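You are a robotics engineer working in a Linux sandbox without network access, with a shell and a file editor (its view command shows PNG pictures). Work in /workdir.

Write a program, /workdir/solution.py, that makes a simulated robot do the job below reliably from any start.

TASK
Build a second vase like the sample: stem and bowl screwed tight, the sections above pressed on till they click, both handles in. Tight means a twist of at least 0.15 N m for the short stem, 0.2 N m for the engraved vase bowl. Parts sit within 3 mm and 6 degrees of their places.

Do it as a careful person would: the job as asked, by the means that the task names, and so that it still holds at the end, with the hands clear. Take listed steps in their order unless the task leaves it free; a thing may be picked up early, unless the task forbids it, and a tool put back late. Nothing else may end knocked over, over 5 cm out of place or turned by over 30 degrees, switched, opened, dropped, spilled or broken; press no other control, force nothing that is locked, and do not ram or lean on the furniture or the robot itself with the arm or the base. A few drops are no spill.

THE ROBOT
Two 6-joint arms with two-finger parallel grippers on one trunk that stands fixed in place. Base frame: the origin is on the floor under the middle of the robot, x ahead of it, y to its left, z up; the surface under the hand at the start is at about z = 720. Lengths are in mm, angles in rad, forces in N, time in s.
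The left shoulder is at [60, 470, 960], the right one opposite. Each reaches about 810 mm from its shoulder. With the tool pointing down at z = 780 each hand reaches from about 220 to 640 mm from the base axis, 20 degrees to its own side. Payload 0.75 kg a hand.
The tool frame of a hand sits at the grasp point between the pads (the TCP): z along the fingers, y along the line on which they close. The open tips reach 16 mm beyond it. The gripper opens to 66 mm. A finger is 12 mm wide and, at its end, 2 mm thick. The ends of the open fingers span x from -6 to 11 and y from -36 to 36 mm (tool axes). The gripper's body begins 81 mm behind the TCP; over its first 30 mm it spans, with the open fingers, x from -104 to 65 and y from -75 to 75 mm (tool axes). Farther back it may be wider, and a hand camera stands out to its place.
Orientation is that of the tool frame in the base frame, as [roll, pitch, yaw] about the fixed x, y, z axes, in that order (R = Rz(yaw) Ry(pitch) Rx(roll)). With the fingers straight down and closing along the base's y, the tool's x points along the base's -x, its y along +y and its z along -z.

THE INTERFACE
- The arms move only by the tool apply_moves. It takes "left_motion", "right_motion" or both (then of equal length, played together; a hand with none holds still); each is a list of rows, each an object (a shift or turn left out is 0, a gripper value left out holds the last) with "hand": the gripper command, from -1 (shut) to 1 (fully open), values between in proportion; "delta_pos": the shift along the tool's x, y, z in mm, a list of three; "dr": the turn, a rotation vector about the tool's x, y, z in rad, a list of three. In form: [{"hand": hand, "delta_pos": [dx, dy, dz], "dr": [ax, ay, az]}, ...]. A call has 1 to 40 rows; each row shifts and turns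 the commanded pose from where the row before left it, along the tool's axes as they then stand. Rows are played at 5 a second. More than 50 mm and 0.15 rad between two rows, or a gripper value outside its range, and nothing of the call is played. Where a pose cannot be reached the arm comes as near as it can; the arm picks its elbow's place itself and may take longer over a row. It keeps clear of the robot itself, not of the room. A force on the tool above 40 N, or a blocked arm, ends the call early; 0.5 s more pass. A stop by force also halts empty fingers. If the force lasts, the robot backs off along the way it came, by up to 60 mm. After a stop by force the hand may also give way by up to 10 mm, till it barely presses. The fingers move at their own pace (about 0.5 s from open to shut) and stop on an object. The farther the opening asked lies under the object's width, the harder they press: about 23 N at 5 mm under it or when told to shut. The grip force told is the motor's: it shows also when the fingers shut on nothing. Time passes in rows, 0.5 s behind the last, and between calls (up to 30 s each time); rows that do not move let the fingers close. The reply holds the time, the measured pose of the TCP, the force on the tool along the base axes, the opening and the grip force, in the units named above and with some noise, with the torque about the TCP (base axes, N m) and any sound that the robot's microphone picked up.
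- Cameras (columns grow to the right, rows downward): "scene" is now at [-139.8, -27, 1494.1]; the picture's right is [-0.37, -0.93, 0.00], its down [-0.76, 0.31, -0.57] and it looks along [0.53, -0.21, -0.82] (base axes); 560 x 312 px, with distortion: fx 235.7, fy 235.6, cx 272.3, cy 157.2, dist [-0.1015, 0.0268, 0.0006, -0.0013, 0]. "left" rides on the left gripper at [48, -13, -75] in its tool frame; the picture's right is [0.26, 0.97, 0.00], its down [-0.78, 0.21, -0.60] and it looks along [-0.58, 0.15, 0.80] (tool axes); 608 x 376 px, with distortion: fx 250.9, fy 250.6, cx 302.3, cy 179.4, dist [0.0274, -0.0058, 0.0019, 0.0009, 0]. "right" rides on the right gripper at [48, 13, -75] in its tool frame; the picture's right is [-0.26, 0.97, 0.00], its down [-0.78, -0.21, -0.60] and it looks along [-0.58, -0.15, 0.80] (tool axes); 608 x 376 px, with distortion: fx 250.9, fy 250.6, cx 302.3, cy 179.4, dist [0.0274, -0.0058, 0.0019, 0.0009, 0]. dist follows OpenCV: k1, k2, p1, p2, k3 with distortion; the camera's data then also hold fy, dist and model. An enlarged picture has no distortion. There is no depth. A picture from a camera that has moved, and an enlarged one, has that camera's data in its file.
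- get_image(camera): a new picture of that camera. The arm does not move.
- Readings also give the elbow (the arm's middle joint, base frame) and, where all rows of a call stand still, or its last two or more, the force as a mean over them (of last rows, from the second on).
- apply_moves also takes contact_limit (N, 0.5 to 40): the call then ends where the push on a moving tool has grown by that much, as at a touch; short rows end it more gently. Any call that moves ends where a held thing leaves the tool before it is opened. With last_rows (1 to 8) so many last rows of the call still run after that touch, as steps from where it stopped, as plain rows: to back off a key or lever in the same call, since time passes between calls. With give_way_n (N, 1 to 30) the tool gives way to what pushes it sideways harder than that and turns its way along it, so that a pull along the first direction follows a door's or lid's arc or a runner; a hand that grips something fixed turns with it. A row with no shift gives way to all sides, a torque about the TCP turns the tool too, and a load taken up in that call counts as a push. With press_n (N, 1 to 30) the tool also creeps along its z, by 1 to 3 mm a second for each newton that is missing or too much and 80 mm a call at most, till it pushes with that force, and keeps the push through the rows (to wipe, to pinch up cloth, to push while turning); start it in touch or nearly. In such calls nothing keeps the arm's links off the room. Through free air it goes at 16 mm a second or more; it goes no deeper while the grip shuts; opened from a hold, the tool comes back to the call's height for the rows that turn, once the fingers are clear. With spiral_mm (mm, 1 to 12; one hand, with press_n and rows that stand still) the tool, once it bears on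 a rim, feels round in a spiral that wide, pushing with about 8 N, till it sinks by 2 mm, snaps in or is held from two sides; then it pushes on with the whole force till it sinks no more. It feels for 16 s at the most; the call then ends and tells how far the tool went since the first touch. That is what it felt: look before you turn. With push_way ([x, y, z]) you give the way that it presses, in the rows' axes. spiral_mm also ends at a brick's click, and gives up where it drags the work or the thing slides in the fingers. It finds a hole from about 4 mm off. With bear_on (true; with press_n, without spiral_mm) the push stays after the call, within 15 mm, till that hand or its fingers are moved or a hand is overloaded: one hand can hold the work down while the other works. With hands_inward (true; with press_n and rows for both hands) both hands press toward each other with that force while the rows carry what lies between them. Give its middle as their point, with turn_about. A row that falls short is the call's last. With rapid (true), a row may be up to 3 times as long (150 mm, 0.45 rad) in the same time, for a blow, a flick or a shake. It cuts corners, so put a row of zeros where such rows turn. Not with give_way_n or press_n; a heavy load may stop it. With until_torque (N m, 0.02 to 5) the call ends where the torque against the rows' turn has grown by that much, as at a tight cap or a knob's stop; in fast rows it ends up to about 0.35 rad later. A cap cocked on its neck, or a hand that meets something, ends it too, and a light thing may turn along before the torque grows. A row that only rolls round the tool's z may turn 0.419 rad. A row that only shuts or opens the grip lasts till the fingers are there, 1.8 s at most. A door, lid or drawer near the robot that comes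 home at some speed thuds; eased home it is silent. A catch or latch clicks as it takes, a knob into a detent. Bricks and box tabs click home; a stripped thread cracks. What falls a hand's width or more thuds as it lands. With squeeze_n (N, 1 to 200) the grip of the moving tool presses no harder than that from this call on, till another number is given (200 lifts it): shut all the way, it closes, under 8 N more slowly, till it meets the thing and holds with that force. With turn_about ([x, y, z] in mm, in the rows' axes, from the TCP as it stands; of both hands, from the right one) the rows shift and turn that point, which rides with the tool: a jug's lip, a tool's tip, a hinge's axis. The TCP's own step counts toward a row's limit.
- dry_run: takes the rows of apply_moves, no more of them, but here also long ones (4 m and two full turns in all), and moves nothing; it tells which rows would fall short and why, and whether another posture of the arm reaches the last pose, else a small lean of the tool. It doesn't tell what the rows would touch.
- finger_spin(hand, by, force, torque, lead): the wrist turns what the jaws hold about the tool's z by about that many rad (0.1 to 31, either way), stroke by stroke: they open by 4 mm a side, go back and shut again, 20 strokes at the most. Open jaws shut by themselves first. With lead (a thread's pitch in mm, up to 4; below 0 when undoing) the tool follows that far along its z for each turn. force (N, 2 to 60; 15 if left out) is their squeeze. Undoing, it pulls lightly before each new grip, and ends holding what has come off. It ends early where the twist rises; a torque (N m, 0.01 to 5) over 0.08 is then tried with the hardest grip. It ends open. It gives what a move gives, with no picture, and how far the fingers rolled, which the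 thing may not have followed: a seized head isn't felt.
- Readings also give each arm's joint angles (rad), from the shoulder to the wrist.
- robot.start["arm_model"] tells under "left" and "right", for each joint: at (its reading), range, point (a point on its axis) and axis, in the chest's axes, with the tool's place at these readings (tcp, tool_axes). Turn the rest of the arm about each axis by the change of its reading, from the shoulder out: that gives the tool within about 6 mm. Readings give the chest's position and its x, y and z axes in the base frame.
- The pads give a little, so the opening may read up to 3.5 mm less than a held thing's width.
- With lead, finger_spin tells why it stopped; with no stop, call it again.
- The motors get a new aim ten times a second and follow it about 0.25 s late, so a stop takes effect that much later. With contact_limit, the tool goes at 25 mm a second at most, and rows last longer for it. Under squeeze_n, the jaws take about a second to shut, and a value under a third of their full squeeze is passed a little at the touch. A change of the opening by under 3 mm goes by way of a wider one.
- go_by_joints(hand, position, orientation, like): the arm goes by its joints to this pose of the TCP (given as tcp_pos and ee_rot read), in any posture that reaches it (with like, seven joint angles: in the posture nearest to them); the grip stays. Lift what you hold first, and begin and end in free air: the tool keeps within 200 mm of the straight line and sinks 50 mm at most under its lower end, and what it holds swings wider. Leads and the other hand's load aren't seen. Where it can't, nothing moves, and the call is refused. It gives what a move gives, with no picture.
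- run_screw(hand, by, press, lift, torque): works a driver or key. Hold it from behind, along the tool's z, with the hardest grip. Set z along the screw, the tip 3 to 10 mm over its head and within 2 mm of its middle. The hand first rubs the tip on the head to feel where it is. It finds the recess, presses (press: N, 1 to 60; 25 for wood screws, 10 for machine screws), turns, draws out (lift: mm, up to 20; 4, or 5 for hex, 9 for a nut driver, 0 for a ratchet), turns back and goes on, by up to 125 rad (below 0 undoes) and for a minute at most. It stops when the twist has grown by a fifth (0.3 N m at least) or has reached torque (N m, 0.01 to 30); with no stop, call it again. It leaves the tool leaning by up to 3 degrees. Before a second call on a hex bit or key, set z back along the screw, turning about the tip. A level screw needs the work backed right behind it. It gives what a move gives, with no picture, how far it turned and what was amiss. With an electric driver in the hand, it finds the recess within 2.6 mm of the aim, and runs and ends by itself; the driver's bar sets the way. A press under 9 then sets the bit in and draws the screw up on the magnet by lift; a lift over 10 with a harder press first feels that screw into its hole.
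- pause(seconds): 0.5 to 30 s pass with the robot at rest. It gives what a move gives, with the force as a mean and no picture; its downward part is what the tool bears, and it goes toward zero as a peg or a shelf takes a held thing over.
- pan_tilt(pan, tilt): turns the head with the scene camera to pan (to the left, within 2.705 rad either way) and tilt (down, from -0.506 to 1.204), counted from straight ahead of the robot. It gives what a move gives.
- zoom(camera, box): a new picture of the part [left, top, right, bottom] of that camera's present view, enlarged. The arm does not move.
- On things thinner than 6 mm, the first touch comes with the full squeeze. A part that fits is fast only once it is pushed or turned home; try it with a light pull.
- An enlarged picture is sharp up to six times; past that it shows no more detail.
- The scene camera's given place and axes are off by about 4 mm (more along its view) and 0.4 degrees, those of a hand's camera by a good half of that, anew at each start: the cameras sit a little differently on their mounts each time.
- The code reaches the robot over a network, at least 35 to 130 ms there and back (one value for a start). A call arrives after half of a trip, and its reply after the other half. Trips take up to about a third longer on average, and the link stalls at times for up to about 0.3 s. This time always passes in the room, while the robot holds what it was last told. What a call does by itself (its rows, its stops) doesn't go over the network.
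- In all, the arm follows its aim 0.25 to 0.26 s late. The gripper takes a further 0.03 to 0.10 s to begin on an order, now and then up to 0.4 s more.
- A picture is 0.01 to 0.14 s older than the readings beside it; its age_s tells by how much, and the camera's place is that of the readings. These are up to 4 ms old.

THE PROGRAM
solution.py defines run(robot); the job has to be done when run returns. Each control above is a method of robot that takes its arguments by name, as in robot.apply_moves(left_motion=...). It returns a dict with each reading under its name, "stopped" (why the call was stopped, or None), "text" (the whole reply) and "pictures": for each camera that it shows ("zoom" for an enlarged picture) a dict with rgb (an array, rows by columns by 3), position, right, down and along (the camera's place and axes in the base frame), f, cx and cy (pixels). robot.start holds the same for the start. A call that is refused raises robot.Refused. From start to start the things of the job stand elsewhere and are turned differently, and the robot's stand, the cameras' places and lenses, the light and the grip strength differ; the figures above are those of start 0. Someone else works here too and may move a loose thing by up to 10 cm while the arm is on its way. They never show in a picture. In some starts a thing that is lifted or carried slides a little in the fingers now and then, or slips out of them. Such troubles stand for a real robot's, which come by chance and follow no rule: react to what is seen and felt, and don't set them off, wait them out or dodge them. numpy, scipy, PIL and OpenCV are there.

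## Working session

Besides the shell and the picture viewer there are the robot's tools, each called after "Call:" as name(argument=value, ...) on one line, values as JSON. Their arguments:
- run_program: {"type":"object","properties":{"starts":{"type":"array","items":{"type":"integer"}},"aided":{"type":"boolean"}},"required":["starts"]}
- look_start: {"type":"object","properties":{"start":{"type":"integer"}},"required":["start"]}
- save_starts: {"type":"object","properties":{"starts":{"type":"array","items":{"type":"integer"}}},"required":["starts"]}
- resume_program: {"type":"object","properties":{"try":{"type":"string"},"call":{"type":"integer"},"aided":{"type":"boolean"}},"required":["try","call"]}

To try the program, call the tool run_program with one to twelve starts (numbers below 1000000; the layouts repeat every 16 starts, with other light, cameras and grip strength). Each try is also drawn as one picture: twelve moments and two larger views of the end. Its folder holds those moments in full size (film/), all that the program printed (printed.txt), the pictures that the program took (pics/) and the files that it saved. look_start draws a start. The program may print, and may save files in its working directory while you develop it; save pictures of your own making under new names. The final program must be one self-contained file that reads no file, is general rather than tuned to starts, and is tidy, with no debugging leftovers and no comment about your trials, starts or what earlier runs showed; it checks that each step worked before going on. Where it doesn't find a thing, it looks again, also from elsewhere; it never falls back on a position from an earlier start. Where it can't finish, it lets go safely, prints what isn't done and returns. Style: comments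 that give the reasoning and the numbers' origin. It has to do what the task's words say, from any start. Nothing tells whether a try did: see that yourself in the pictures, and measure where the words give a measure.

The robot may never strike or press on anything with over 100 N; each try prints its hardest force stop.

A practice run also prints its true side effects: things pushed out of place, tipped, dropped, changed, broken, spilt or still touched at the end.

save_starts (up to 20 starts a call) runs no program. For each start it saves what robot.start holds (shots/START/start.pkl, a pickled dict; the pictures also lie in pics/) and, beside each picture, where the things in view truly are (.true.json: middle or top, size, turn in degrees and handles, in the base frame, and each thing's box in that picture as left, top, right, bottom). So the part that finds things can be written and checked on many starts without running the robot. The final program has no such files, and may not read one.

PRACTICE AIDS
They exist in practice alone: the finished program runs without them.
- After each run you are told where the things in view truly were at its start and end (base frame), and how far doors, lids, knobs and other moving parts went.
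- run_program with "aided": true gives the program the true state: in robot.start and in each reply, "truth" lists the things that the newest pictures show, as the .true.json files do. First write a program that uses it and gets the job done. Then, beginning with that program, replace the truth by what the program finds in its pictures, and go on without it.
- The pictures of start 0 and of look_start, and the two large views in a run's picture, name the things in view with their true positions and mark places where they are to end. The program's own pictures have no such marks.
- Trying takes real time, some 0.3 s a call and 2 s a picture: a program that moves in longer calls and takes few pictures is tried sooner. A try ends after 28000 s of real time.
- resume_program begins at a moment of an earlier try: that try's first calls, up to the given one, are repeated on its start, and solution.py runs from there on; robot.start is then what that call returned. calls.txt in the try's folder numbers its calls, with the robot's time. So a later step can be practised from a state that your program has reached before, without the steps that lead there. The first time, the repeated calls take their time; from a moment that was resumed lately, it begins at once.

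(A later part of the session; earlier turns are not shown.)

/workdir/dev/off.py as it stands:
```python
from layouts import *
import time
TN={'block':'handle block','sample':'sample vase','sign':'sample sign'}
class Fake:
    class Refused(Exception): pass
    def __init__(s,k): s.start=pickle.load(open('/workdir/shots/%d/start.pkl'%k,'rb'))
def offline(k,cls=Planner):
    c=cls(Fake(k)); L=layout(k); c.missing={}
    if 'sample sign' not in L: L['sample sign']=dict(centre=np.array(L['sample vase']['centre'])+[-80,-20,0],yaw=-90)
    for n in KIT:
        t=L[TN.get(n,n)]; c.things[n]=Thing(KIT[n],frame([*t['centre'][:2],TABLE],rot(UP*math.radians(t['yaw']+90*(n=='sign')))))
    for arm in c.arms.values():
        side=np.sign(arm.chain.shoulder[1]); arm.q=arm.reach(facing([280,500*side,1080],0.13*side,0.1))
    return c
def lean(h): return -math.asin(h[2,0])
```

```bash
cd /workdir; cat runs/028_start5/log.txt | cut -c1-170
```

```text
   0    0 STEP 0 find the kit real 0
  13   20    seek found [('knop', [288.0, 285.0]), ('bead', [390.0, -98.0]), ('mouth', [298.0, 407.0]), ('block', [407.0, -17.0]), ('shoulder', [416.0, 274.0]), ('foot', 
  15   35    learn left 1 offs [-0.3 -0.2 -0.2  0.2  1.   5.5] base [-0.7  0.1  0.7] res [0.]
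  17   41    learn left 2 offs [ 0.2  0.5 -0.9  0.1  1.   5.9] base [-1.6  3.6  0.7] res [0.5 0.5]
  19   48    learn left 3 offs [ 0.1  0.7 -0.7  0.   0.5  5.7] base [-2.7  3.1  2.4] res [0.6 0.8 0.8]
  21   53    learn left 4 offs [-0.1  0.9 -1.1  0.   0.8  5.5] base [-5.1  2.8  1.8] res [0.5 1.  0.9 1. ]
  23   59    learn left 5 offs [-0.   0.7 -1.   0.1  0.8  5.6] base [-4.   3.   1.3] res [0.5 0.9 1.1 1.  0.4]
  25   65    learn left 6 offs [-0.   0.5 -1.   0.   0.9  5.6] base [-4.   3.   0.4] res [0.6 1.1 0.6 1.3 0.6 2.2]
  28   80    learn right 1 offs [-0.9 -0.4  0.2  4.6  0.5 -0.4] base [ 0.9 -4.1  0.3] res [0.1]
  30   85    learn right 2 offs [-1.3 -0.6  0.6  4.9  0.2 -1. ] base [-0.6 -2.4  0.4] res [0.8 0.8]
  32   92    learn right 3 offs [-1.4 -0.5 -0.5  4.8  1.2 -0.8] base [-2.4 -4.3 -3.5] res [0.8 0.8 1. ]
  34  100    learn right 4 offs [-1.4 -0.2 -0.7  4.8  1.1 -0.9] base [-3.8 -4.4 -2.4] res [0.8 1.1 0.8 0.8]
  36  108    learn right 5 offs [-1.3 -0.3 -0.7  4.7  1.2 -0.6] base [-2.8 -4.8 -2.6] res [0.8 1.2 0.7 0.9 0.6]
  38  112    learn right 6 offs [-1.3 -0.3 -0.7  4.7  1.2 -0.6] base [-2.7 -4.9 -2.9] res [0.9 1.2 0.6 0.9 0.6 0.5]
  40  123    learn left 6 offs [-0.1  0.5 -1.3 -0.   1.2  5.6] base [-5.3  3.2 -0.7] res [0.4 1.  0.8 1.5 1.1 2. ]
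  40  123    learn right 6 offs [-1.4 -0.4 -0.5  4.6  1.1 -0.8] base [-3.5 -4.2 -2.4] res [1.1 1.3 1.4 1.  0.5 0.5]
  40  123    errors sample [-1.7 -1.1] block [-3.   0.4] sign [-5.3  0.2] neck [-1.1  2.4] collar [-1.7  1.3] bead [-3.8  0. ] stem [-3.   0.8] shoulder [-1.   1.7] band 
  40  123 STEP 1 prepare the site real 153
  40  123    site [284.26  48.21 720.  ] from [478.02  82.94 719.82]
  40  123   take foot left lean -0.00 cost 0.1
  43  140    confirm foot True match 0.89 moved [-1.4  3.1  0.6] err [-4.3  3.1]
  48  146       settle 5 calls [ 0.55 -0.13 -1.21] [-0.1 -0.1 -0. ]
  51  150       lower 23.3 [-0.21 -0.32  0.15] F [ 1.5 -0.2  0.6]
  52  151       close gap 6.8 of 7.0 hold [ 3.04  0.77 42.07]
  55  161       regard 0.98 [-0.61  0.19  0.46] [ 0.  -0.5  0. ]
  59  166       touch [ 0.91 -1.94 -2.43] F [-1.7  4.2  4.1]
  62  171   put foot [285.38  45.12 720.  ]
  62  171 STEP 2 put on the bead real 200
  62  171   take bead right lean 0.15 cost 0.6
  66  191    confirm bead True match 0.55 moved [ 1.  -0.6  0.4] err [-2.9 -0.6]
  71  197       settle 5 calls [-0.49  0.81  0.36] [ 0.   0.2 -0.1]
  73  199       lower 11.1 [-0.09  0.45 -0.22] F [-2.9 -3.2  0.7]
  74  200       close gap 35.6 of 35.3 hold [ 3.91  0.51 19.25]
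  77  219    watch left True moved far 270 slope 0.44
  78  219       regard 0.95 [ 0.3  -0.36 -0.75] [ 0.3  0.1 -0.1]
  81  220     observe first vase 348:0.87 top 348:0.87 fing 0.55 part 263:0.75 slid [ 0.6  0.6 -1.6] vase [ 0.4 -0.8 -0.1] cam [ 0.7  6.8 -4.9] rel [-1.73 -0.93] z 53.5 t
  94  234       settle 13 calls [-0.48 -0.11 -3.99] [ 0.4 -0.  -0.1]
  96  234     observe  vase 336:0.72 top 336:0.72 fing 0.61 part 252:0.79 slid [ 0.4 -0.5 -0.2] vase [ 0.1 -1.  -0.6] cam [ 0.2  7.3 -4.2] rel [0.77 1.18] z 50.0 tilt 4.0
 108  247       settle 12 calls [-0.96 -1.12 -4.33] [ 0.3 -0.  -0.1]
 110  247     observe  vase 332:0.69 top 332:0.69 fing 0.63 part 254:0.80 slid [-0.  -0.1 -0. ] vase [0.2 0.2 0.6] cam [ 0.7  7.6 -3.4] rel [0.85 0.9 ] z 49.0 tilt 0.3
 111  248       settle 1 calls [-0.53 -0.17 -1.67] [-0.   0.3  0. ]
 113  248     observe  vase 320:0.75 top 320:0.75 fing 0.61 part 250:0.76 slid [ 0.1 -0.2 -0.2] vase [-0.   0.3 -0.3] cam [ 0.6  8.4 -3.3] rel [ 0.65 -0.32] z 47.4 tilt 0
 114  249       settle 1 calls [-0.39  0.35 -1.18] [-0.1  0.4  0. ]
 116  249     observe  vase 330:0.72 top 330:0.72 fing 0.63 part 248:0.78 slid [-0.   0.2  0.1] vase [ 0.1 -0.2 -0.1] cam [ 0.5  8.3 -3.5] rel [0.15 0.15] z 46.4 tilt 0.1
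 123  259       lower 24.9 [-0.55  0.43  1.74] F [-2.3 -4.5  9.3]
 125  259     observe  vase 274:0.71 top 274:0.71 fing 0.75 part 202:0.85 slid [ 0.4  0.1 -0.1] vase [-0.2 -0.9  0.2] cam [ 0.6  8.1 -3.5] rel [-0.24  0.24] z 23.0 tilt 3
 128  264 STEP 3 put on the stem real 302
 128  264   take stem left lean -0.00 cost 0.0
 132  284    confirm stem True match 0.81 moved [-0.4  1.3  2. ] err [-3.4  2.1]
 135  287       settle 3 calls [-0.26 -0.14 -1.62] [-0.1 -0.1  0.1]
 138  292       lower 36.0 [-2.04  1.76 -0.88] F [-0.7  1.4  1.6]
 139  293       close gap 27.0 of 26.7 hold [ 1.87 -0.15 24.91]
 142  308    watch right True moved far 269 slope 0.42
 143  308       regard 0.94 [-0.89  1.08  1.24] [ 0.1 -0.1 -0.1]
 146  309     observe first vase 391:0.84 top 214:0.78 fing 0.56 part 363:0.84 slid [-0.  -0.2  0.1] vase [-1.4  2.9  1. ] cam [-4.2  2.1  2.9] rel [ 2.6  -3.33] z 54.5 t
 149  313       settle 3 calls [ 0.45 -0.3  -0.51] [-0.6 -0.1 -0.2]
 151  313     observe  vase 341:0.87 top 186:0.84 fing 0.58 part 353:0.84 slid [ 0. -0. -0.] vase [ 0.3 -0.1  0.1] cam [-3.9  1.7  3. ] rel [-0.73  0.43] z 45.8 tilt 0.3
 159  322       settle 8 calls [-0.21  0.24 -2.42] [-0.2 -0.1 -0.1]
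 161  322     observe  vase 350:0.87 top 191:0.90 fing 0.56 part 355:0.79 slid [ 0.1 -0.1 -0. ] vase [-0.2  0.   0.3] cam [-4.1  1.1  3.5] rel [ 0.16 -0.28] z 47.5 tilt 0
 166  328       lower 12.1 [-0.56 -0.77  0.62] F [1.  0.1 7.5]
 168  328     observe  vase 324:0.85 top 162:0.81 fing 0.58 part 347:0.79 slid [-0.   0.2 -0. ] vase [ 0.  -0.5  0. ] cam [-3.8  2.   3. ] rel [-0.08 -0.23] z 36.0 tilt 0
 171  333 STEP 4 screw the stem tight real 393
 173  341    watch right True stays far 272 slope 0.42
 176  342     observe first vase 764:0.86 top 400:0.85 fing 0.49 vase [-1.7 -0.1 -0. ] cam [-4.9  2.2  2.8] rel [-0.1  -1.02] z 36.2 tilt 0.9
 179  346       settle 3 calls [-0.05 -0.15 -1.6 ] [ 0.2  0.1 -0.2]
 181  348       lower 8.6 [-0.43  0.06 -1.19] F [0.4 0.2 1.2]
 182  350       close gap 23.0 of 23.0 hold [ 4.43  0.16 73.99]
 183  351       press 12 [ 0.07  0.02 -0.07] F [-0.8  1.   8.7]
 184  355       orbit 1.8 [ 3.55 -4.24 -0.44] F [-0.9 -0.4  8.3] tz 0.08 gap 23.0
 185  358       orbit 1.8 [-5.05 -2.79 -0.38] F [ 0.7 -0.6 11.5] tz 0.06 gap 23.0
 186  361       orbit 1.8 [-1.81  5.61 -0.5 ] F [-0.4 -0.9 10.8] tz 0.06 gap 23.0
 192  368     observe  vase 769:0.83 top 401:0.83 fing 0.47 vase [-1.5  1.6 -0.4] cam [-4.8  2.9  2.6] rel [ 0.  -1.1] z 35.3 tilt 1.1
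 195  372       settle 3 calls [ 0.16 -0.17 -1.82] [ 0.1 -0.1  0.1]
 197  374       lower 8.8 [-0.17 -0.13  0.12] F [ 0.4 -0.3  0.5]
 198  376       close gap 22.9 of 23.0 hold [ 3.87  0.82 73.95]
 199  377       press 12 [ 0.17 -0.01 -0.15] F [ 0.3 -1.2  9.5]
 200  380       orbit 1.8 [ 2.86 -2.7  -0.48] F [-1.1  1.   7.5] tz 0.08 gap 22.9
 201  384       orbit 1.8 [-4.5  -2.89 -0.21] F [-0.2 -0.3 12.2] tz 0.07 gap 22.9
 202  387       orbit 1.8 [-1.25  5.12 -0.67] F [ 0.   0.6 11.4] tz 0.05 gap 22.9
 208  394     observe  vase 784:0.83 top 406:0.80 fing 0.51 vase [-1.3  1.7 -0.1] cam [-4.9  2.2  2.6] rel [ 0.11 -1.05] z 34.2 tilt 0.6
 211  398       settle 3 calls [-0.55 -0.3  -1.4 ] [ 0.3  0.  -0. ]
 213  400       lower 8.4 [-1.15 -0.06 -0.45] F [0.2 0.1 1.3]
 214  402       close gap 22.8 of 23.0 hold [ 4.39  0.07 72.69]
 215  403       press 12 [ 0.06 -0.05 -0.09] F [ 0.6 -2.5  7.1]
 216  406       orbit 1.8 [ 3.51 -2.77 -0.46] F [-0.1 -1.9  7.6] tz 0.09 gap 22.8
 217  409       orbit 1.8 [-5.22 -2.63 -0.56] F [-1.6  2.1 13.7] tz 0.07 gap 22.8
 218  412       orbit 1.8 [-1.54  5.45 -0.38] F [-0.3  0.8 13.4] tz 0.05 gap 22.8
 224  420     observe  vase 784:0.82 top 409:0.79 fing 0.52 vase [-1.2  0.8  0.2] cam [-4.7  2.   3.1] rel [-0.   -1.01] z 33.1 tilt 0.7
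 228  425       settle 4 calls [-0.17  0.04 -0.4 ] [ 0.2  0.2 -0. ]
 230  427       lower 7.4 [-1.65  1.82 -1.22] F [ 1.  -0.1  0.9]
 231  428       close gap 23.3 of 23.0 hold [ 6.55 -0.55 70.71]
 232  430       press 19 [ 0.23  0.18 -0.55] F [ 1.7 -3.2 15.3]
 233  432       orbit 0.9 [ 3.76 -1.52 -0.02] F [ 1.8 -3.4 12.4] tz 0.07 gap 23.3
 234  434       orbit 0.9 [ 0.76 -3.4  -0.25] F [ 2.3 -3.  11.2] tz 0.09 gap 23.3
 235  436       orbit 0.9 [-2.77 -3.29 -0.49] F [ 1.5 -4.8 12.4] tz 0.16 gap 23.3
 236  438       orbit 0.9 [-3.02  2.26 -0.29] F [-0.5 -1.3 14.5] tz 0.32 gap 23.2
 237  440       orbit 0.9 [-0.27  3.81 -0.09] F [ 0.6 -2.1 15.4] tz 0.1 gap 23.3
 238  442       orbit 0.9 [ 1.41  1.85 -0.01] F [ 2.  -2.  15.7] tz 0.37 gap 23.3
 244  449     observe  vase 780:0.81 top 405:0.77 fing 0.49 vase [-2.3  0.8 -0.5] cam [-5.   1.7  3. ] rel [-0.43 -0.93] z 32.9 tilt 1.1
 251  457       settle 7 calls [ 0.32  0.   -1.41] [0.3 0.2 0.1]
 254  460       lower 8.4 [-0.07 -0.74 -0.26] F [ 0.9 -0.5  1.6]
 255  461       close gap 23.0 of 23.0 hold [ 2.74  0.62 71.33]
 256  463       press 22 [ 0.34  0.12 -0.17] F [ 1.  -2.5 16.4]
 257  465       orbit 0.9 [ 1.59  2.   -1.65] F [-1.6  1.9 16.9] tz 0.35 gap 23.0
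 258  467       orbit 0.9 [ 2.24 -2.02  0.24] F [ 0.6 -0.4 16.7] tz 0.36 gap 23.1
 262  472 STEP 5 put on the bowl real 568
 262  472   take bowl left lean -0.00 cost 0.0
 264  477    confirm bowl True match 0.62 moved [-2.7  2.1  1.6] err [-2.6  4.4]
 267  480       settle 3 calls [ 0.09  0.65 -0.39] [0.  0.3 0.1]
 269  483       lower 21.5 [-1.14 -0.15  0.4 ] F [-0.3 -0.2  0.8]
 270  484       close gap 57.3 of 56.6 hold [ 2.63  1.22 56.29]
 272  492    watch right True stays far 267 slope 0.30
 273  492       regard 0.89 [-0.73 -0.33  0.6 ] [ 0.1 -0.2  0. ]
 276  494     observe first vase 319:0.78 top 195:0.75 fing 0.56 part 696:0.90 slid [-0.1  0.1  0. ] vase [-1.4  0.8  0.6] cam [-3.5  3.   3.1] rel [ 0.63 -1.63] z 82.8 t
 280  498       settle 4 calls [ 0.45  0.21 -0.68] [-0.2  0.   0.2]
 282  498     observe  vase 298:0.81 top 173:0.77 fing 0.54 part 795:0.92 slid [0. 0. 0.] vase [ 0.2 -0.  -0. ] cam [-3.3  2.8  3.1] rel [-0.59 -0.14] z 74.8 tilt 0.2
 286  503       lower 8.7 [ 0.92 -0.38  0.8 ] F [-0.9  0.4  5.9]
 288  503     observe  vase 316:0.83 top 154:0.82 fing 0.54 part 807:0.91 slid [ 0.3 -0.   0. ] vase [-0.1 -0.1 -0.2] cam [-3.3  2.9  2.9] rel [ 0.31 -0.26] z 67.0 tilt 0
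 291  508 STEP 6 screw the bowl tight real 620
 293  516    watch right True stays far 269 slope 0.31
 296  518     observe first vase 1207:0.86 top 930:0.88 fing 0.36 vase [-1.6  0.3  0.5] cam [-4.9  3.6  3. ] rel [ 0.09 -0.34] z 66.8 tilt 0.2
 299  522       settle 3 calls [-0.18 -0.5   0.04] [ 0.3 -0.1 -0.2]
 301  524       lower 6.9 [-0.73  0.84 -0.42] F [-0.1 -0.9  0.9]
 302  525       close gap 52.1 of 52.0 hold [  4.45   0.27 133.54]
 303  527       press 12 [ 0.3  -0.03 -0.25] F [1.1 0.4 8.1]
 304  530       orbit 1.8 [ 3.01 -5.11 -0.32] F [-0.2 -1.3  7. ] tz 0.1 gap 52.1
 305  533       orbit 1.8 [-7.67 -4.56 -0.48] F [-0.1 -4.5 10.2] tz 0.08 gap 52.1
 306  536       orbit 1.8 [-2.02  7.33 -0.46] F [-0.1 -0.5 10.9] tz 0.09 gap 52.1
 312  544     observe  vase 1223:0.87 top 939:0.89 fing 0.39 vase [ 0.3 -0.1  0.3] cam [-4.7  3.6  3.1] rel [ 0.06 -0.33] z 65.4 tilt 0.2
 315  547       settle 3 calls [-0.07 -0.68 -1.17] [0.1 0.1 0.2]
 317  549       lower 8.2 [-0.64  0.95  0.26] F [-0.1  0.8  0.8]
 318  551       close gap 51.6 of 52.0 hold [  5.45  -0.24 132.35]
 319  552       press 12 [ 0.08  0.17 -0.1 ] F [ 0.5 -1.3  6.8]
 320  556       orbit 1.8 [-0.01 -5.23 -0.81] F [-2.5  0.6  9.2] tz 0.08 gap 51.6
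 321  559       orbit 1.8 [-8.   -3.29 -0.17] F [-3.1  1.2  9.6] tz 0.14 gap 51.6
 322  562       orbit 1.8 [ 0.06  7.42 -0.49] F [-2.9  1.9 12.6] tz 0.08 gap 51.6
 328  569     observe  vase 1216:0.87 top 936:0.90 fing 0.31 vase [-0.9 -0.3 -0.3] cam [-4.7  3.2  3. ] rel [ 0.02 -0.52] z 64.3 tilt 0.3
 332  574       settle 4 calls [-0.57 -0.28 -1.52] [-0.   0.1  0.2]
 334  576       lower 8.5 [-1.34 -0.72  0.26] F [0.8 0.3 1.5]
 335  578       close gap 52.1 of 52.0 hold [  3.52   0.87 131.43]
 336  579       press 12 [ 0.22  0.14 -0.3 ] F [ 1.8 -2.6  9. ]
 337  582       orbit 1.8 [ 2.37 -4.08 -0.42] F [ 0.  -0.1  6.4] tz 0.07 gap 52.1
 338  586       orbit 1.8 [-4.56 -2.57 -0.66] F [ 0.7 -3.4 10.6] tz 0.07 gap 52.2
 339  589       orbit 1.8 [-1.47  4.47 -0.33] F [ 1.  -0.9 10. ] tz 0.1 gap 52.1
 345  596     observe  vase 1205:0.86 top 925:0.88 fing 0.36 vase [-1.5  1.3 -0. ] cam [-5.1  2.7  3.2] rel [ 0.19 -0.26] z 63.2 tilt 0.1
 352  604       settle 7 calls [-0.26  0.32 -2.21] [0.2 0.1 0.2]
 354  606       lower 9.2 [-0.63 -0.62 -0.31] F [0.6 0.3 1.8]
 355  607       close gap 52.3 of 52.0 hold [  2.19  -0.13 130.01]
 356  609       press 26 [ 1.04  0.18 -0.41] F [ 2.9 -3.8 20.6]
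 357  611       orbit 0.9 [ 1.84 -0.69 -0.38] F [ 0.  -1.6 20.5] tz 0.12 gap 52.3
 358  613       orbit 0.9 [ 0.6  -2.22 -0.19] F [ 0.8 -1.3 19.4] tz 0.13 gap 52.3
 359  615       orbit 0.9 [-1.62 -1.88 -0.2 ] F [ 1.4 -1.6 19. ] tz 0.19 gap 52.3
 360  617       orbit 0.9 [-6.36 -1.97 -0.23] F [ 0.1 -0.4 21.9] tz 0.44 gap 52.3
 361  619       orbit 0.9 [-0.8   2.3   0.09] F [-0.2 -1.6 22.3] tz 0.46 gap 52.3
 365  624 STEP 7 put on the band real 861
 365  624   take band left lean -0.00 cost 0.0
 367  631    confirm band True match 0.69 moved [ 0.4 -1.3  0.3] err [-2.4  0.6]
 370  634       settle 3 calls [-0.79  0.2  -1.39] [-0.  -0.1 -0.1]
 373  638       lower 24.4 [-1.52  0.75 -0.69] F [-0.1  0.4  1.1]
 374  639       close gap 58.3 of 58.0 hold [ 2.71  0.34 19.27]
 377  650    watch right True moved far 241 slope 0.32
 378  650       regard 0.90 [-0.31  0.63  0.92] [-0.1 -0.2 -0.1]
 381  652     observe first vase 548:0.82 top 523:0.82 fing 0.45 part 1123:0.87 slid [ 0.   0.  -0.1] vase [1.3 0.5 0.1] cam [-2.5  2.8  3.2] rel [-1.74 -0.28] z 129.4 ti
 388  659       settle 7 calls [-0.23 -0.45 -1.34] [ 0.1 -0.  -0. ]
 390  659     observe  vase 472:0.83 top 448:0.83 fing 0.50 part 1083:0.85 slid [-0. -0.  0.] vase [ 0.2 -0.2 -0.4] cam [-2.6  2.1  2.9] rel [0.06 0.66] z 122.0 tilt 0.1
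 393  664       lower 8.5 [-0.81 -1.03  0.26] F [0.1 0.5 1.5]
 394  665       press 6 [-0.04  0.33 -0.04] F [0.6 0.9 0.3]
 395  666 # apply_moves heard: snap
 395  666       press 9 [ 0.37  0.27 -1.42] F [ 2.5 -1.2  1.7]
 396  667       press 12 [ 0.25 -0.08 -0.07] F [ 1.3 -0.5 10.7]
 398  667     observe  vase 265:0.69 top 241:0.67 fing 0.49 part 997:0.84 slid [-0.1  0.   0.1] vase [-0.   0.6 -0.4] cam [-2.9  1.5  2.9] rel [-0.06 -0.53] z 112.5 tilt 
 401  673 STEP 8 put on the shoulder real 940
 401  673   take shoulder left lean -0.00 cost 0.2
 403  678    confirm shoulder True match 0.32 moved [-0.2  0.3  0.4] err [-1.2  2. ]
 406  682       settle 3 calls [ 0.25 -0.82 -0.41] [-0.2 -0.   0.4]
 411  689       lower 52.1 [-1.92 -0.47 -0.04] F [-0.8  0.2  1.9]
 412  690       close gap 57.2 of 57.4 hold [ 2.64  2.07 19.47]
 416  715    watch right True moved far 241 slope 0.29
 417  715       regard 0.86 [-0.42 -1.1  -0.08] [0.4 0.2 0.1]
 420  716     observe first vase 607:0.76 top 516:0.74 fing 0.52 part 641:0.81 slid [ 0.   0.  -0.1] vase [-0.1 -0.9  0.2] cam [-0.7  2.6  5.3] rel [0.47 1.83] z 145.2 ti
 423  720       settle 3 calls [-0.03  0.21 -2.08] [ 0.   0.2 -0.1]
 425  720     observe  vase 451:0.82 top 386:0.83 fing 0.54 part 641:0.80 slid [ 0. -0.  0.] vase [-0.1  0.   0. ] cam [-0.8  2.6  5. ] rel [ 0.06 -0.21] z 138.3 tilt 0.1
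 427  724       lower 8.8 [-0.32  0.25 -0.23] F [-0.4  0.8  0.9]
 428  725       press 6 [-0.01  0.01 -0.08] F [0.5 0.4 1.9]
 429  726       press 9 [-0.16 -0.1  -0.14] F [ 0.5 -0.4  3.9]
 430  727 # apply_moves heard: snap
 430  727       press 12 [ 0.31  0.22 -0.66] F [1.6 0.2 5.3]
 431  728       press 15 [ 0.05 -0.2  -0.08] F [-0.1  0.7 10. ]
 433  728     observe  vase 267:0.92 top 212:0.93 fing 0.53 part 608:0.79 slid [-0.1 -0.1  0. ] vase [-0.1 -0.1  0.1] cam [-0.4  2.2  5.3] rel [-0.04 -0.12] z 128.2 tilt 
 436  734 STEP 9 put on the collar real 1050
 436  734   take collar left lean -0.00 cost 0.0
 438  740    confirm collar True match 0.57 moved [-1.5  2.4  0.1] err [-3.2  3.7]
 442  744       settle 4 calls [0.23 0.14 0.26] [ 0.2  0.2 -0. ]
 444  747       lower 21.8 [-2.02  0.53  0.5 ] F [-1.2  0.1  0.9]
 445  748       close gap 30.9 of 30.7 hold [ 0.45  0.87 19.33]
 447  757    watch right True stays far 231 slope 0.12
 448  757       regard 0.93 [-0.22  0.17 -0.08] [-0.2 -0.1 -0.1]
 451  759     observe first vase 540:0.81 top 423:0.82 fing 0.48 part 361:0.88 slid [ 0.3 -0.1 -0.6] vase [-0.1  1.   0.6] cam [-4.5  0.7  6.5] rel [-0.53 -1.27] z 191.1 
 456  765       settle 5 calls [-0.12 -0.54 -0.2 ] [ 0.  -0.  -0.2]
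 458  765     observe  vase 493:0.79 top 380:0.78 fing 0.55 part 333:0.89 slid [-0.2  0.   0.3] vase [-0.4 -0.2 -0.4] cam [-3.8  1.3  5.9] rel [0.64 0.56] z 180.8 tilt 0.
 463  771       settle 5 calls [ 0.19 -0.22  0.07] [ 0.2 -0.2  0.1]
 465  771     observe  vase 488:0.77 top 373:0.76 fing 0.51 part 334:0.89 slid [ 0.  -0.1 -0. ] vase [ 0.2  0.1 -0.2] cam [-3.5  1.5  5.8] rel [-0.52  0.14] z 180.5 tilt 
 467  774       lower 8.0 [ 0.16 -0.93  0.33] F [ 0.6 -0.9  3.7]
 468  775       press 6 [-0.13  0.41 -0.09] F [ 0.7 -0.4  3.1]
 469  776 # apply_moves heard: snap
 469  776       press 9 [ 0.4   0.52 -1.1 ] F [ 1.6 -2.9  7.2]
 470  778       press 12 [ 0.1  -0.11 -0.09] F [ 2.1 -1.  10.5]
 472  778     observe  vase 399:0.82 top 275:0.82 fing 0.56 part 305:0.90 slid [ 0.1 -0.  -0.1] vase [ 0.1 -0.   0.2] cam [-2.7  2.2  5.6] rel [-0.04  0.09] z 171.5 tilt 
 475  783 STEP 10 put on the neck real 1138
 475  783   take neck left lean -0.00 cost 0.0
 477  790    confirm neck True match 0.43 moved [-0.5  0.9  1.3] err [-1.6  3.3]
 479  792       settle 2 calls [-0.58 -0.73 -1.01] [-0.  -0.6 -0. ]
 484  798       lower 38.8 [-1.61 -0.31 -0.38] F [-0.5  0.5  1. ]
 485  800       close gap 24.0 of 22.9 hold [ 2.08  0.9  25.02]
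 489  822    watch right True moved far 240 slope 0.16
 490  822       regard 0.86 [-0.23  0.09  1.12] [ 0.2 -0.1  0.1]
 493  823     observe first vase 557:0.79 top 282:0.82 fing 0.58 part 321:0.82 slid [ 0.1 -0.  -0.3] vase [-0.6  0.4  1.6] cam [-3.3  2.5  3.9] rel [ 0.97 -1.31] z 202.1 
 497  828       settle 4 calls [0.45 0.21 0.63] [-0.2 -0.   0.3]
 499  828     observe  vase 452:0.82 top 197:0.84 fing 0.61 part 326:0.86 slid [ 0.1 -0.1  0. ] vase [-0.1 -0.  -0.2] cam [-3.3  3.5  3.6] rel [-0.42 -0.16] z 193.8 tilt 
 501  831 # apply_moves heard: snap
 501  831       lower 7.3 [ 0.8  -0.84 -0.62] F [0.8 0.1 3. ]
 502  833       press 6 [-0.13  0.9  -0.69] F [-0.3  3.   1.7]
 504  833     observe  vase 376:0.82 top 119:0.85 fing 0.63 part 315:0.83 slid [ 0.1  0.  -0.1] vase [ 0.3 -0.5 -0.1] cam [-3.   2.3  3.9] rel [-0.02  0.41] z 185.4 tilt 
 507  838 STEP 11 put on the knop real 1217
 507  838   take knop left lean -0.00 cost 0.0
 509  845    confirm knop True match 0.51 moved [ 0.8 -0.3  2.3] err [-1.2  1.3]
 512  848       settle 3 calls [ 0.24  0.84 -0.21] [-0.3 -0.2  0. ]
 516  853       lower 27.1 [-1.18  0.27 -0.43] F [1.  0.3 0.6]
 517  854       close gap 28.7 of 28.8 hold [ 2.62  2.08 22.32]
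 519  866    watch right True stays far 236 slope 0.01
 520  866       regard 0.76 [-0.45 -1.21  1.77] [0.3 0.4 0. ]
 523  867     observe first vase 468:0.75 top 194:0.80 fing 0.53 part 289:0.77 slid [-0.2 -0.   0. ] vase [-0.2  1.3  0.8] cam [-3.4  3.3  4.1] rel [-0.11 -1.05] z 238.8 
 527  872       settle 4 calls [-0.04  0.51 -0.84] [-0.1 -0.2 -0.2]
 529  872     observe  vase 427:0.79 top 164:0.80 fing 0.55 part 261:0.79 slid [ 0.2 -0.  -0.1] vase [-0.1 -0.3 -0.4] cam [-3.4  2.9  3.8] rel [ 0.03 -0.13] z 231.3 tilt 
 531  875       lower 8.8 [-0.28  0.4   0.02] F [ 1.3 -0.7  0.4]
 532  876 # apply_moves heard: snap
 532  876       press 6 [-0.05  0.25 -1.26] F [ 2.1 -2.6  2.7]
 533  877       press 9 [ 0.14 -0.28  0.02] F [ 1.7 -3.4  8. ]
 535  877     observe  vase 336:0.81 top 76:0.93 fing 0.59 part 265:0.80 slid [ 0.1 -0.1  0.1] vase [-0.1 -0.1 -0. ] cam [-3.5  3.5  3.9] rel [-0.13  0.34] z 221.2 tilt 0
 538  884 STEP 12 put on the mouth real 1285
 538  884   take mouth left lean -0.00 cost 0.0
 540  892    confirm mouth True match 0.70 moved [0.3 0.7 2.7] err [-1.7  3.9]
 543  895       settle 3 calls [-0.08  0.05  0.34] [-0.1 -0.2  0.2]
 545  897       lower 12.6 [-1.53 -0.83 -0.3 ] F [0.3 1.1 1.7]
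 546  899       close gap 52.7 of 52.1 hold [ 2.06  0.89 52.61]
 550  921    watch right True moved far 240 slope 0.17
 551  921       regard 0.85 [-0.52 -0.14  1.91] [ 0.1 -0.2  0.1]
 554  922     observe first vase 505:0.69 top 234:0.63 fing 0.45 part 278:0.89 slid [-0.3  0.1  0.3] vase [-0.4  1.2  1.1] cam [1.2 7.  6.2] rel [ 0.56 -1.59] z 260.6 til
 562  931       settle 8 calls [-0.06  0.43 -0.39] [ 0.   0.3 -0.2]
 564  931     observe  vase 485:0.67 top 207:0.61 fing 0.48 part 297:0.88 slid [0.2 0.2 0. ] vase [ 0.3 -0.3 -0.3] cam [1.9 7.  5.6] rel [-0.3   0.08] z 252.7 tilt 0.5
 566  934       lower 8.2 [-0.49  0.79  0.07] F [ 3.3 -4.5  1.9]
 567  935 # apply_moves heard: snap
 567  935       press 6 [ 0.18 -0.11 -0.96] F [1.1 0.8 1. ]
 568  936       press 9 [ 0.1  -0.34 -0.09] F [ 1.6 -2.1  8.7]
 570  936     observe  vase 418:0.73 top 145:0.68 fing 0.50 part 289:0.82 slid [-0.5 -0.2 -0.1] vase [-0.2 -0.2 -0.5] cam [0.7 5.2 5.9] rel [ 0.08 -0.02] z 244.1 tilt 0.9
 573  942 STEP 13 put in the first handle real 1362
 573  942   take handle right lean 0.52 cost 0.5
 576  953    confirm block True match 0.63 moved [ 1.4 -1.   1.9] err [-1.6 -0.6]
 581  959       settle 5 calls [ 0.11  0.38 -1.58] [0.2 0.1 0.1]
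 584  962       lower 17.6 [-0.37 -0.27 -1.14] F [-1.1 -1.1  0.7]
 585  964       close gap 6.9 of 7.3 hold [35.11 -0.98 78.82]
 590  993    watch left True moved far 239 slope 0.29
 591  993       regard 0.83 [-1.3  -0.17  2.55] [ 0.9 -2.6 -0.3]
 594  996     observe first vase 629:0.91 top 0:0.00 fing 0.36 part 225:0.90 slid [ 0.5  0.3 -2.3] vase [ 0.8 -2.  -4.7] cam [ 2.1  6.1 -7.2] rel [-1.72  0.01] z 174.0 ti
 607 1011       settle 13 calls [-1.61  1.51 -3.09] [ 0.3 -0.1  0.1]
 609 1011     observe  vase 649:0.90 top 0:0.00 fing 0.36 part 219:0.89 slid [-0.1  0.1 -0.1] vase [ 0.3 -0.4 -0.1] cam [ 2.5  5.8 -7.3] rel [ 1.28 -1.18] z 161.4 tilt 0.
 611 1013       settle 2 calls [ 0.06 -0.12  0.81] [ 0.2 -0.4  0.2]
 613 1013     observe  vase 667:0.88 top 0:0.00 fing 0.35 part 223:0.84 slid [ 0.6  0.1 -0.3] vase [-0.1 -0.1  0.3] cam [ 2.6  5.8 -6.8] rel [-0.3  -0.22] z 157.1 tilt 1.
 618 1020       lower 12.8 [0.48 1.19 0.88] F [-0.6 -1.3  4.7]
 620 1020     observe  vase 685:0.88 top 0:0.00 fing 0.38 part 197:0.86 slid [ 2.8 -0.  -1.5] vase [0.2 0.2 0.1] cam [ 2.6  5.8 -6.8] rel [-0.35 -1.15] z 145.1 tilt 2.8
 623 1026 STEP 14 put in the second handle real 1480
 628 1055    watch right True moved far 239 slope 0.14
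 631 1056     observe first vase 717:0.73 top 49:0.67 fing 0.49 vase [-2.5  1.8  4.2] cam [-3.9  3.8  4.3] rel [-0.29 -0.47] z 245.1 tilt 0.3
 634 1060       settle 3 calls [ 0.46 -0.31 -0.97] [-0.   0.2  0.1]
 636 1062       lower 8.0 [-0.35  0.38  0.13] F [ 1.9 -3.4  0.4]
 637 1064       close gap 52.2 of 52.1 hold [  3.91  -0.83 298.45]
 638 1069       orbit 3.1 [-5.72 -2.46 -0.18] F [ 1.3 -2.9 -0.5] tz 0.26 gap 52.1
 642 1074   take handle right lean 0.42 cost 1.4
 645 1086    confirm block True match 0.72 moved [-0.8  0.6 -0.3] err [-2.4 -0. ]
 654 1095       settle 9 calls [0.38 0.59 0.53] [0.  0.1 0.2]
 657 1098       lower 15.5 [-1.02  0.94 -0.28] F [0.  0.6 1.2]
 658 1100       close gap 6.8 of 7.3 hold [30.64 -1.67 81.25]
 666 1135    watch left True moved far 240 slope 0.29
 667 1135       regard 0.74 [ 4.2 -0.2 -3.9] [ 1.8  1.5 -1.3]
 670 1138     observe first vase 679:0.72 top 69:0.23 fing 0.40 part 209:0.78 slid [-1.8 -0.1  7.7] vase [ 0.7 -4.9 -9.1] cam [ -4.3   1.8 -12.7] rel [0.95 7.84] z 170.6 
 673 1142       settle 3 calls [-0.07 -0.25 -0.92] [-0.3 -0.2  0.2]
 675 1142     observe  vase 766:0.73 top 60:0.27 fing 0.40 part 198:0.75 slid [-0.3  0.3  0.4] vase [-0.7  0.5 -0. ] cam [ -4.8   2.7 -12.9] rel [0.68 0.33] z 158.9 tilt 
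 678 1146       settle 3 calls [ 0.09  0.01 -2.2 ] [-0.1 -0.1  0.1]
 680 1146     observe  vase 801:0.85 top 60:0.25 fing 0.33 part 218:0.83 slid [-2.6  0.2 -4.7] vase [-0.   0.3  5.3] cam [-5.2  2.9 -7.7] rel [-0.12  0.13] z 160.4 tilt 0
 683 1152       lower 16.1 [ 0.06 -0.54 -0.01] F [-0.3  0.6  2.1]
 685 1152     observe  vase 812:0.83 top 60:0.27 fing 0.33 part 135:0.84 slid [ 0.4 -0.1  0.5] vase [ 0.1 -0.2  0.2] cam [-5.3  2.4 -7.5] rel [ 0.07 -0.36] z 143.5 tilt 0
 688 1159 STEP 15 put the block back real 1665
 688 1159 STEP 16 check the vase real 1665
 692 1176    confirm foot True match 0.58 moved [-0.   1.9  2.6] err [-3.9  1.1]
 692 1176 END real 1683 cpu 87
```

```bash
cd /workdir; grep -n -B8 -A25 "thud\|TROUBLE" runs/028_start0/log.txt | awk -F'[-:]' '$1<260' | cut -c1-200; cat runs/028_start0/printed.txt | tail -30 | cut -c1-300
```

```text
176- 431  781       lower 7.9 [-0.54 -0.03  0.05] F [ 0.4 -1.1 -0.5]
177- 432  782 # apply_moves heard: snap
178- 432  782       press 6 [-0.26  1.16 -1.57] F [3.1 0.2 6.2]
179- 433  783       press 9 [-0.12  0.7  -0.05] F [4.8 0.2 8.1]
180- 435  783     observe  vase 271:0.98 top 215:0.99 fing 0.99 part 515:0.82 slid [-0.6  0.1 -0.1] vase [-1.3  1.5 -0.1] cam [ 0.5 -0.9  0.5] rel [0.05 0.16] z 128.0 tilt 0.1
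181- 438  789 STEP 9 put on the collar real 1082
182- 438  789   take collar right lean 0.72 cost 2.0
183- 441  801    confirm collar False match 0.00 moved  err 
184: 441  801  TROUBLE the collar is not where it was take < take < fetch < add < logged
185- 441  801  RECOVER
186- 454  827    confirm sample True match 0.60 moved [ 0.9 -0.1 -0.9] err [10.8 -8.1]
187- 454  827    confirm block True match 0.67 moved [ 0.  -0.2 -0.5] err [ 8.5 -7.4]
188- 454  827    confirm sign True match 1.01 moved [ 0.3 -0.4 -0.4] err [ 8.4 -7.5]
189- 454  827    confirm neck True match 0.76 moved [-0.3 -0.1  0.2] err [ 8.4 -4.7]
190- 454  827    confirm foot True match 0.73 moved [ 1.1  1.  -2.4] err [ 8.1 -5.1]
191- 454  827    confirm knop True match 0.78 moved [-0.5 -0.   0.2] err [ 7.4 -6.3]
192- 454  827    confirm mouth True match 0.63 moved [ 2.3 -0.7  0.4] err [ 8.5 -4.4]
193- 454  827    seek found [('collar', [545.0, -68.0])] missing []
194- 454  827   take collar right lean 0.60 cost 1.8
195- 457  840    confirm collar True match 0.73 moved [-2.7  0.7  1.5] err [ 7.1 -5.7]
196- 461  844       settle 4 calls [-0.11  0.68 -1.49] [ 0.3 -0.4  0.6]
197- 464  848       lower 23.6 [-0.27  1.21  0.47] F [-2.9 -2.4  1.3]
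198- 465  849       close gap 30.3 of 30.7 hold [ 8.4  -0.93 18.51]
199: 467  856 # apply_moves heard: thud | stopped in row 20 (right hand): the held thing left the tool; the commanded pose is now the measured one
200: 468  856  TROUBLE the right arm stopped: stopped in row 20 (right hand): the held thing left the tool; the commanded pose is now the measured one play < send < follow < travel < go < come_over
201- 468  856  RECOVER
202- 478  870    confirm sample True match 0.60 moved [ 0.1 -0.1 -0.1] err [10.9 -8.2]
203- 478  870    confirm block True match 0.66 moved [ 0. -0. -0.] err [ 8.5 -7.4]
204- 478  870    confirm sign True match 1.01 moved [ 0. -0. -0.] err [ 8.4 -7.5]
205- 478  870    confirm neck True match 0.75 moved [ 0.1  0.  -0. ] err [ 8.5 -4.7]
206- 478  870    confirm foot True match 0.74 moved [-0.  -0.   0.1] err [ 8.1 -5.1]
207- 478  870    confirm knop True match 0.78 moved [0.1 0.  0. ] err [ 7.4 -6.3]
208- 478  870    confirm mouth True match 0.69 moved [-0.1 -0.3  0.6] err [ 7.4 -4.7]
209- 478  870    confirm collar False match 0.00 moved  err 
210- 478  870    seek found [('collar', [613.0, 92.0])] missing []
211- 478  870   take collar left lean 0.60 cost 1.8
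212- 481  882    confirm collar True match 0.72 moved [-2.3  0.3  0.8] err [ 6.9 -4.9]
213- 488  890       settle 7 calls [-0.54 -0.21 -1.7 ] [-0.3  0.   0.2]
214- 492  894       lower 23.8 [-0.59 -1.26 -0.05] F [-3.8  3.1  1.7]
215- 493  896       close gap 31.3 of 30.7 hold [ 8.26  0.65 18.02]
216- 497  915    watch right True moved far 240 slope 0.14
217- 498  915       regard 0.92 [-0.28 -0.37  0.04] [ 0.2 -0.1 -0. ]
218- 501  917     observe first vase 537:0.89 top 526:0.89 fing 0.89 part 353:0.90 slid [ 0.  -0.  -0.1] vase [-1.3 -1.2  1.9] cam [ 0.8 -1.4  0.2] rel [0.19 2.16] z 185.1 tilt 0.9
219- 504  921       settle 3 calls [ 0.17  0.04 -0.6 ] [-0.4 -0.5  0.1]
220- 506  921     observe  vase 459:0.86 top 452:0.86 fing 0.89 part 341:0.90 slid [-0.  0.  0.] vase [ 0.1 -0.  -0.2] cam [ 0.7 -1.7 -0.2] rel [-0.2  -0.06] z 181.2 tilt 0.7
221- 508  925       lower 8.7 [ 0.08 -0.57  0.38] F [0.7 1.4 2.7]
222- 509  926 # apply_moves heard: snap
223- 509  926       press 6 [-0.47  1.69 -1.18] F [ 2.2 -2.2  5.3]
224- 510  927       press 9 [-0.49  0.38  0.03] F [ 3.2 -2.9  7.9]
225- 512  927     observe  vase 312:0.88 top 292:0.88 fing 0.90 part 339:0.91 slid [-0.1 -0.   0. ] vase [-0.9  1.3  0.2] cam [ 0.5 -1.3  0.3] rel [-0.21  0.26] z 171.5 tilt 0.5
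--
441 add ('collar',) Trouble: the collar is not where it was
468 add ('collar',) Trouble: the right arm stopped: stopped in row 20 (right hand): the held thing left the tool; the commanded pose is now the measured one
707 add_handle (1,) Trouble: the part does not come to rest over its place
785 add_handle (2,) Trouble: the right arm stopped: stopped in row 3 (right hand): the held thing left the tool; the commanded pose is now the measured one
The vase is built.
 849 1518 END real 2086 cpu 94
```

```bash
cd /workdir; cat dev/replay.py; cat dev/t23.py; cat dev/dry.py
```

```text
# replay.py RUN FIRST [LAST] [own]: replays steps offline against the recorded replies; overlays go to /tmp/ov
import sys,glob,pickle,os,shutil
os.environ['OMP_NUM_THREADS']=os.environ['OPENBLAS_NUM_THREADS']='1'
folder=glob.glob('/workdir/runs/%s*'%sys.argv[1])[0]
src=open(folder+'/solution.py').read() if 'own' in sys.argv else ''.join(open(f).read() for f in sorted(glob.glob('/workdir/src/[a-z]_*.py'))+['/workdir/dev/wrap.py'])
open('/tmp/_replay.py','w').write(src); exec(compile(src,'/tmp/_replay.py','exec'))
D=pickle.load(open(folder+'/replay.pkl','rb'))
class Diverged(BaseException): pass
class Fake:
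    class Refused(Exception): pass
    def __init__(s,n): s.start=D['start']; s.queue=[r for r in D['replies'] if r[0]>n]
    def __getattr__(s,name):
        def f(**kw):
            if not s.queue or s.queue[0][1]!=name: raise Diverged(name,s.queue[0][:2] if s.queue else None)
            _,_,r=s.queue.pop(0)
            if isinstance(r,str): raise s.Refused(r)
            return {**r,'pictures':{k:{**p,'rgb':cv2.imdecode(p['rgb'],1)} for k,p in r['pictures'].items()}}
        return f
def go():
    global STATE,LAST,OUT
    first=int(sys.argv[2]); n,STATE=D['states'][first]; LAST=int(sys.argv[3]) if len(sys.argv)>3 and sys.argv[3].isdigit() else first+1
    OUT='/tmp/ov'; shutil.rmtree(OUT,ignore_errors=True); os.makedirs(OUT)
    try: run(Fake(n))
    except Diverged as e: print('diverged',e)
if __name__=='__main__': go()
import sys; sys.argv=['x']+sys.argv[1:]
exec(open('/workdir/dev/replay.py').read().split("if __name__")[0])
_play=Arm.play
def play(s,poses,opening=None,**o):
    T,C,q,a=s.tool,s.command,s.q,s.aim; _play(s,poses,opening,**o)
    log('         play',len(poses),'cmd',(s.command-C)[:3,3].round(1),'got',(s.tool-T)[:3,3].round(1),'daim',(1000*(s.aim-a)).round(1),'dq',(1000*(s.q-q)).round(1),'lag',(1000*(s.q-s.aim)).round(0),'q',s.q.round(2) if len(poses)>8 else '')
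Arm.play=play
go()
# dry.py K...: runs the whole job on a layout with an ideal robot and ideal eyes
import os
os.environ['OMP_NUM_THREADS']=os.environ['OPENBLAS_NUM_THREADS']='1'
from off import *
import traceback
class IArm(Arm):
    def play(s,poses,opening=None,**o):
        c=s.cell; c.rows+=len(poses); c.calls+=1
        for T in poses:
            s.command=T; q=s.chain.solve(T[None],[s.aim])[0]
            if np.isnan(q).any() or (q<s.chain.range[:,0]).any() or (q>s.chain.range[:,1]).any(): raise Trouble('short')
            s.aim=q
        s.q=s.aim.copy()
        if opening is not None: s.gap=opening
        if s.held is not None: s.held.pose=s.tool@s.hold
    def note_friction(s,*a): pass
    def close_on(s,thing,width): s.gap=s.width=width; s.held=thing; s.carry(thing.pose)
    def press(s,force,rows=2): s.cell.heard='snap'; s.torque=vec(0,0,0.08+0.3*(force>15))
    def touch_down(s): s.shift(-UP*3)
class IJob(Job):
    def survey(s):
        s.rows=s.calls=0; s.line=[]
        for a in s.arms.values(): a.__class__=IArm; a.friction=np.zeros((6,2)); a.aim=a.q.copy(); a.command=a.chain.pose(a.q)
    def look(s,*a): return None
    def confirm(s,*a): return True
    def regard(s,arm): pass
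    def review(s):
        for a in s.arms.values(): s.park(a)
    def inspect(s): s.review()
    def observe(s,arm,joint,first=False):
        return arm.held.pose if arm.held is not None else max(s.vase.bodies(),key=lambda b:b.pose[2,3]).pose
    def take(s,name,g,piece=None):
        s.line.append('%s:%s%.2f/%.1f'%(name,g.arm.hand[0],lean(g.tool),g.cost) if g.cost>0.9 or g.arm is s.right or name=='foot' else name[:3]); Job.take(s,name,g,piece)
    def put(s,name,goals): Job.put(s,name,goals); s.line.append('>%s'%s.things[name].place[:2].round().astype(int))
    def watch(s,arm,P,busy):
        q=arm.q; ok=Job.watch(s,arm,P,busy); eye=apply(arm.tool,arm.mount[:3,3])
        if norm(q-arm.q)>0.02 and (norm(eye-P)>310 or unit(eye-P)[2]>0.35): s.line.append('(w%.0f,%.2f)'%(norm(eye-P),unit(eye-P)[2]))
        return ok
    def turn_vase(s,a): s.line.append('turn%.1f'%a); Job.turn_vase(s,a)
def dry(k,jitter=None):
    c=offline(k,IJob); t=time.time()
    if jitter: jitter(c)
    for what,step,*args in c.steps():
        def logged(*a):
            try: return step(*a)
            except Trouble as e: c.line.append('!![%s: %s %s]'%(what,e,'<'.join(f.name for f in traceback.extract_tb(e.__traceback__)[::-1][:3]))); raise
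        try:
            with contextlib.redirect_stdout(None): c.persist(logged,*args)
        except Trouble: c.line.append('FAILED'); break
    print(k,' '.join(c.line),'| %.0fs cpu, %d calls %d rows'%(time.time()-t,c.calls,c.rows),flush=True); return c
if __name__=='__main__':
    for k in map(int,sys.argv[1:]): dry(k)
```

```bash
cd /workdir; export OMP_NUM_THREADS=1 OPENBLAS_NUM_THREADS=1; python3 dev/t23.py 028_start0 13 14 2>&1 | awk '$1>=650 && $1<=745' | cut -c1-220
```

```text
707 add_handle (1,) Trouble: the part does not come to rest over its place
```

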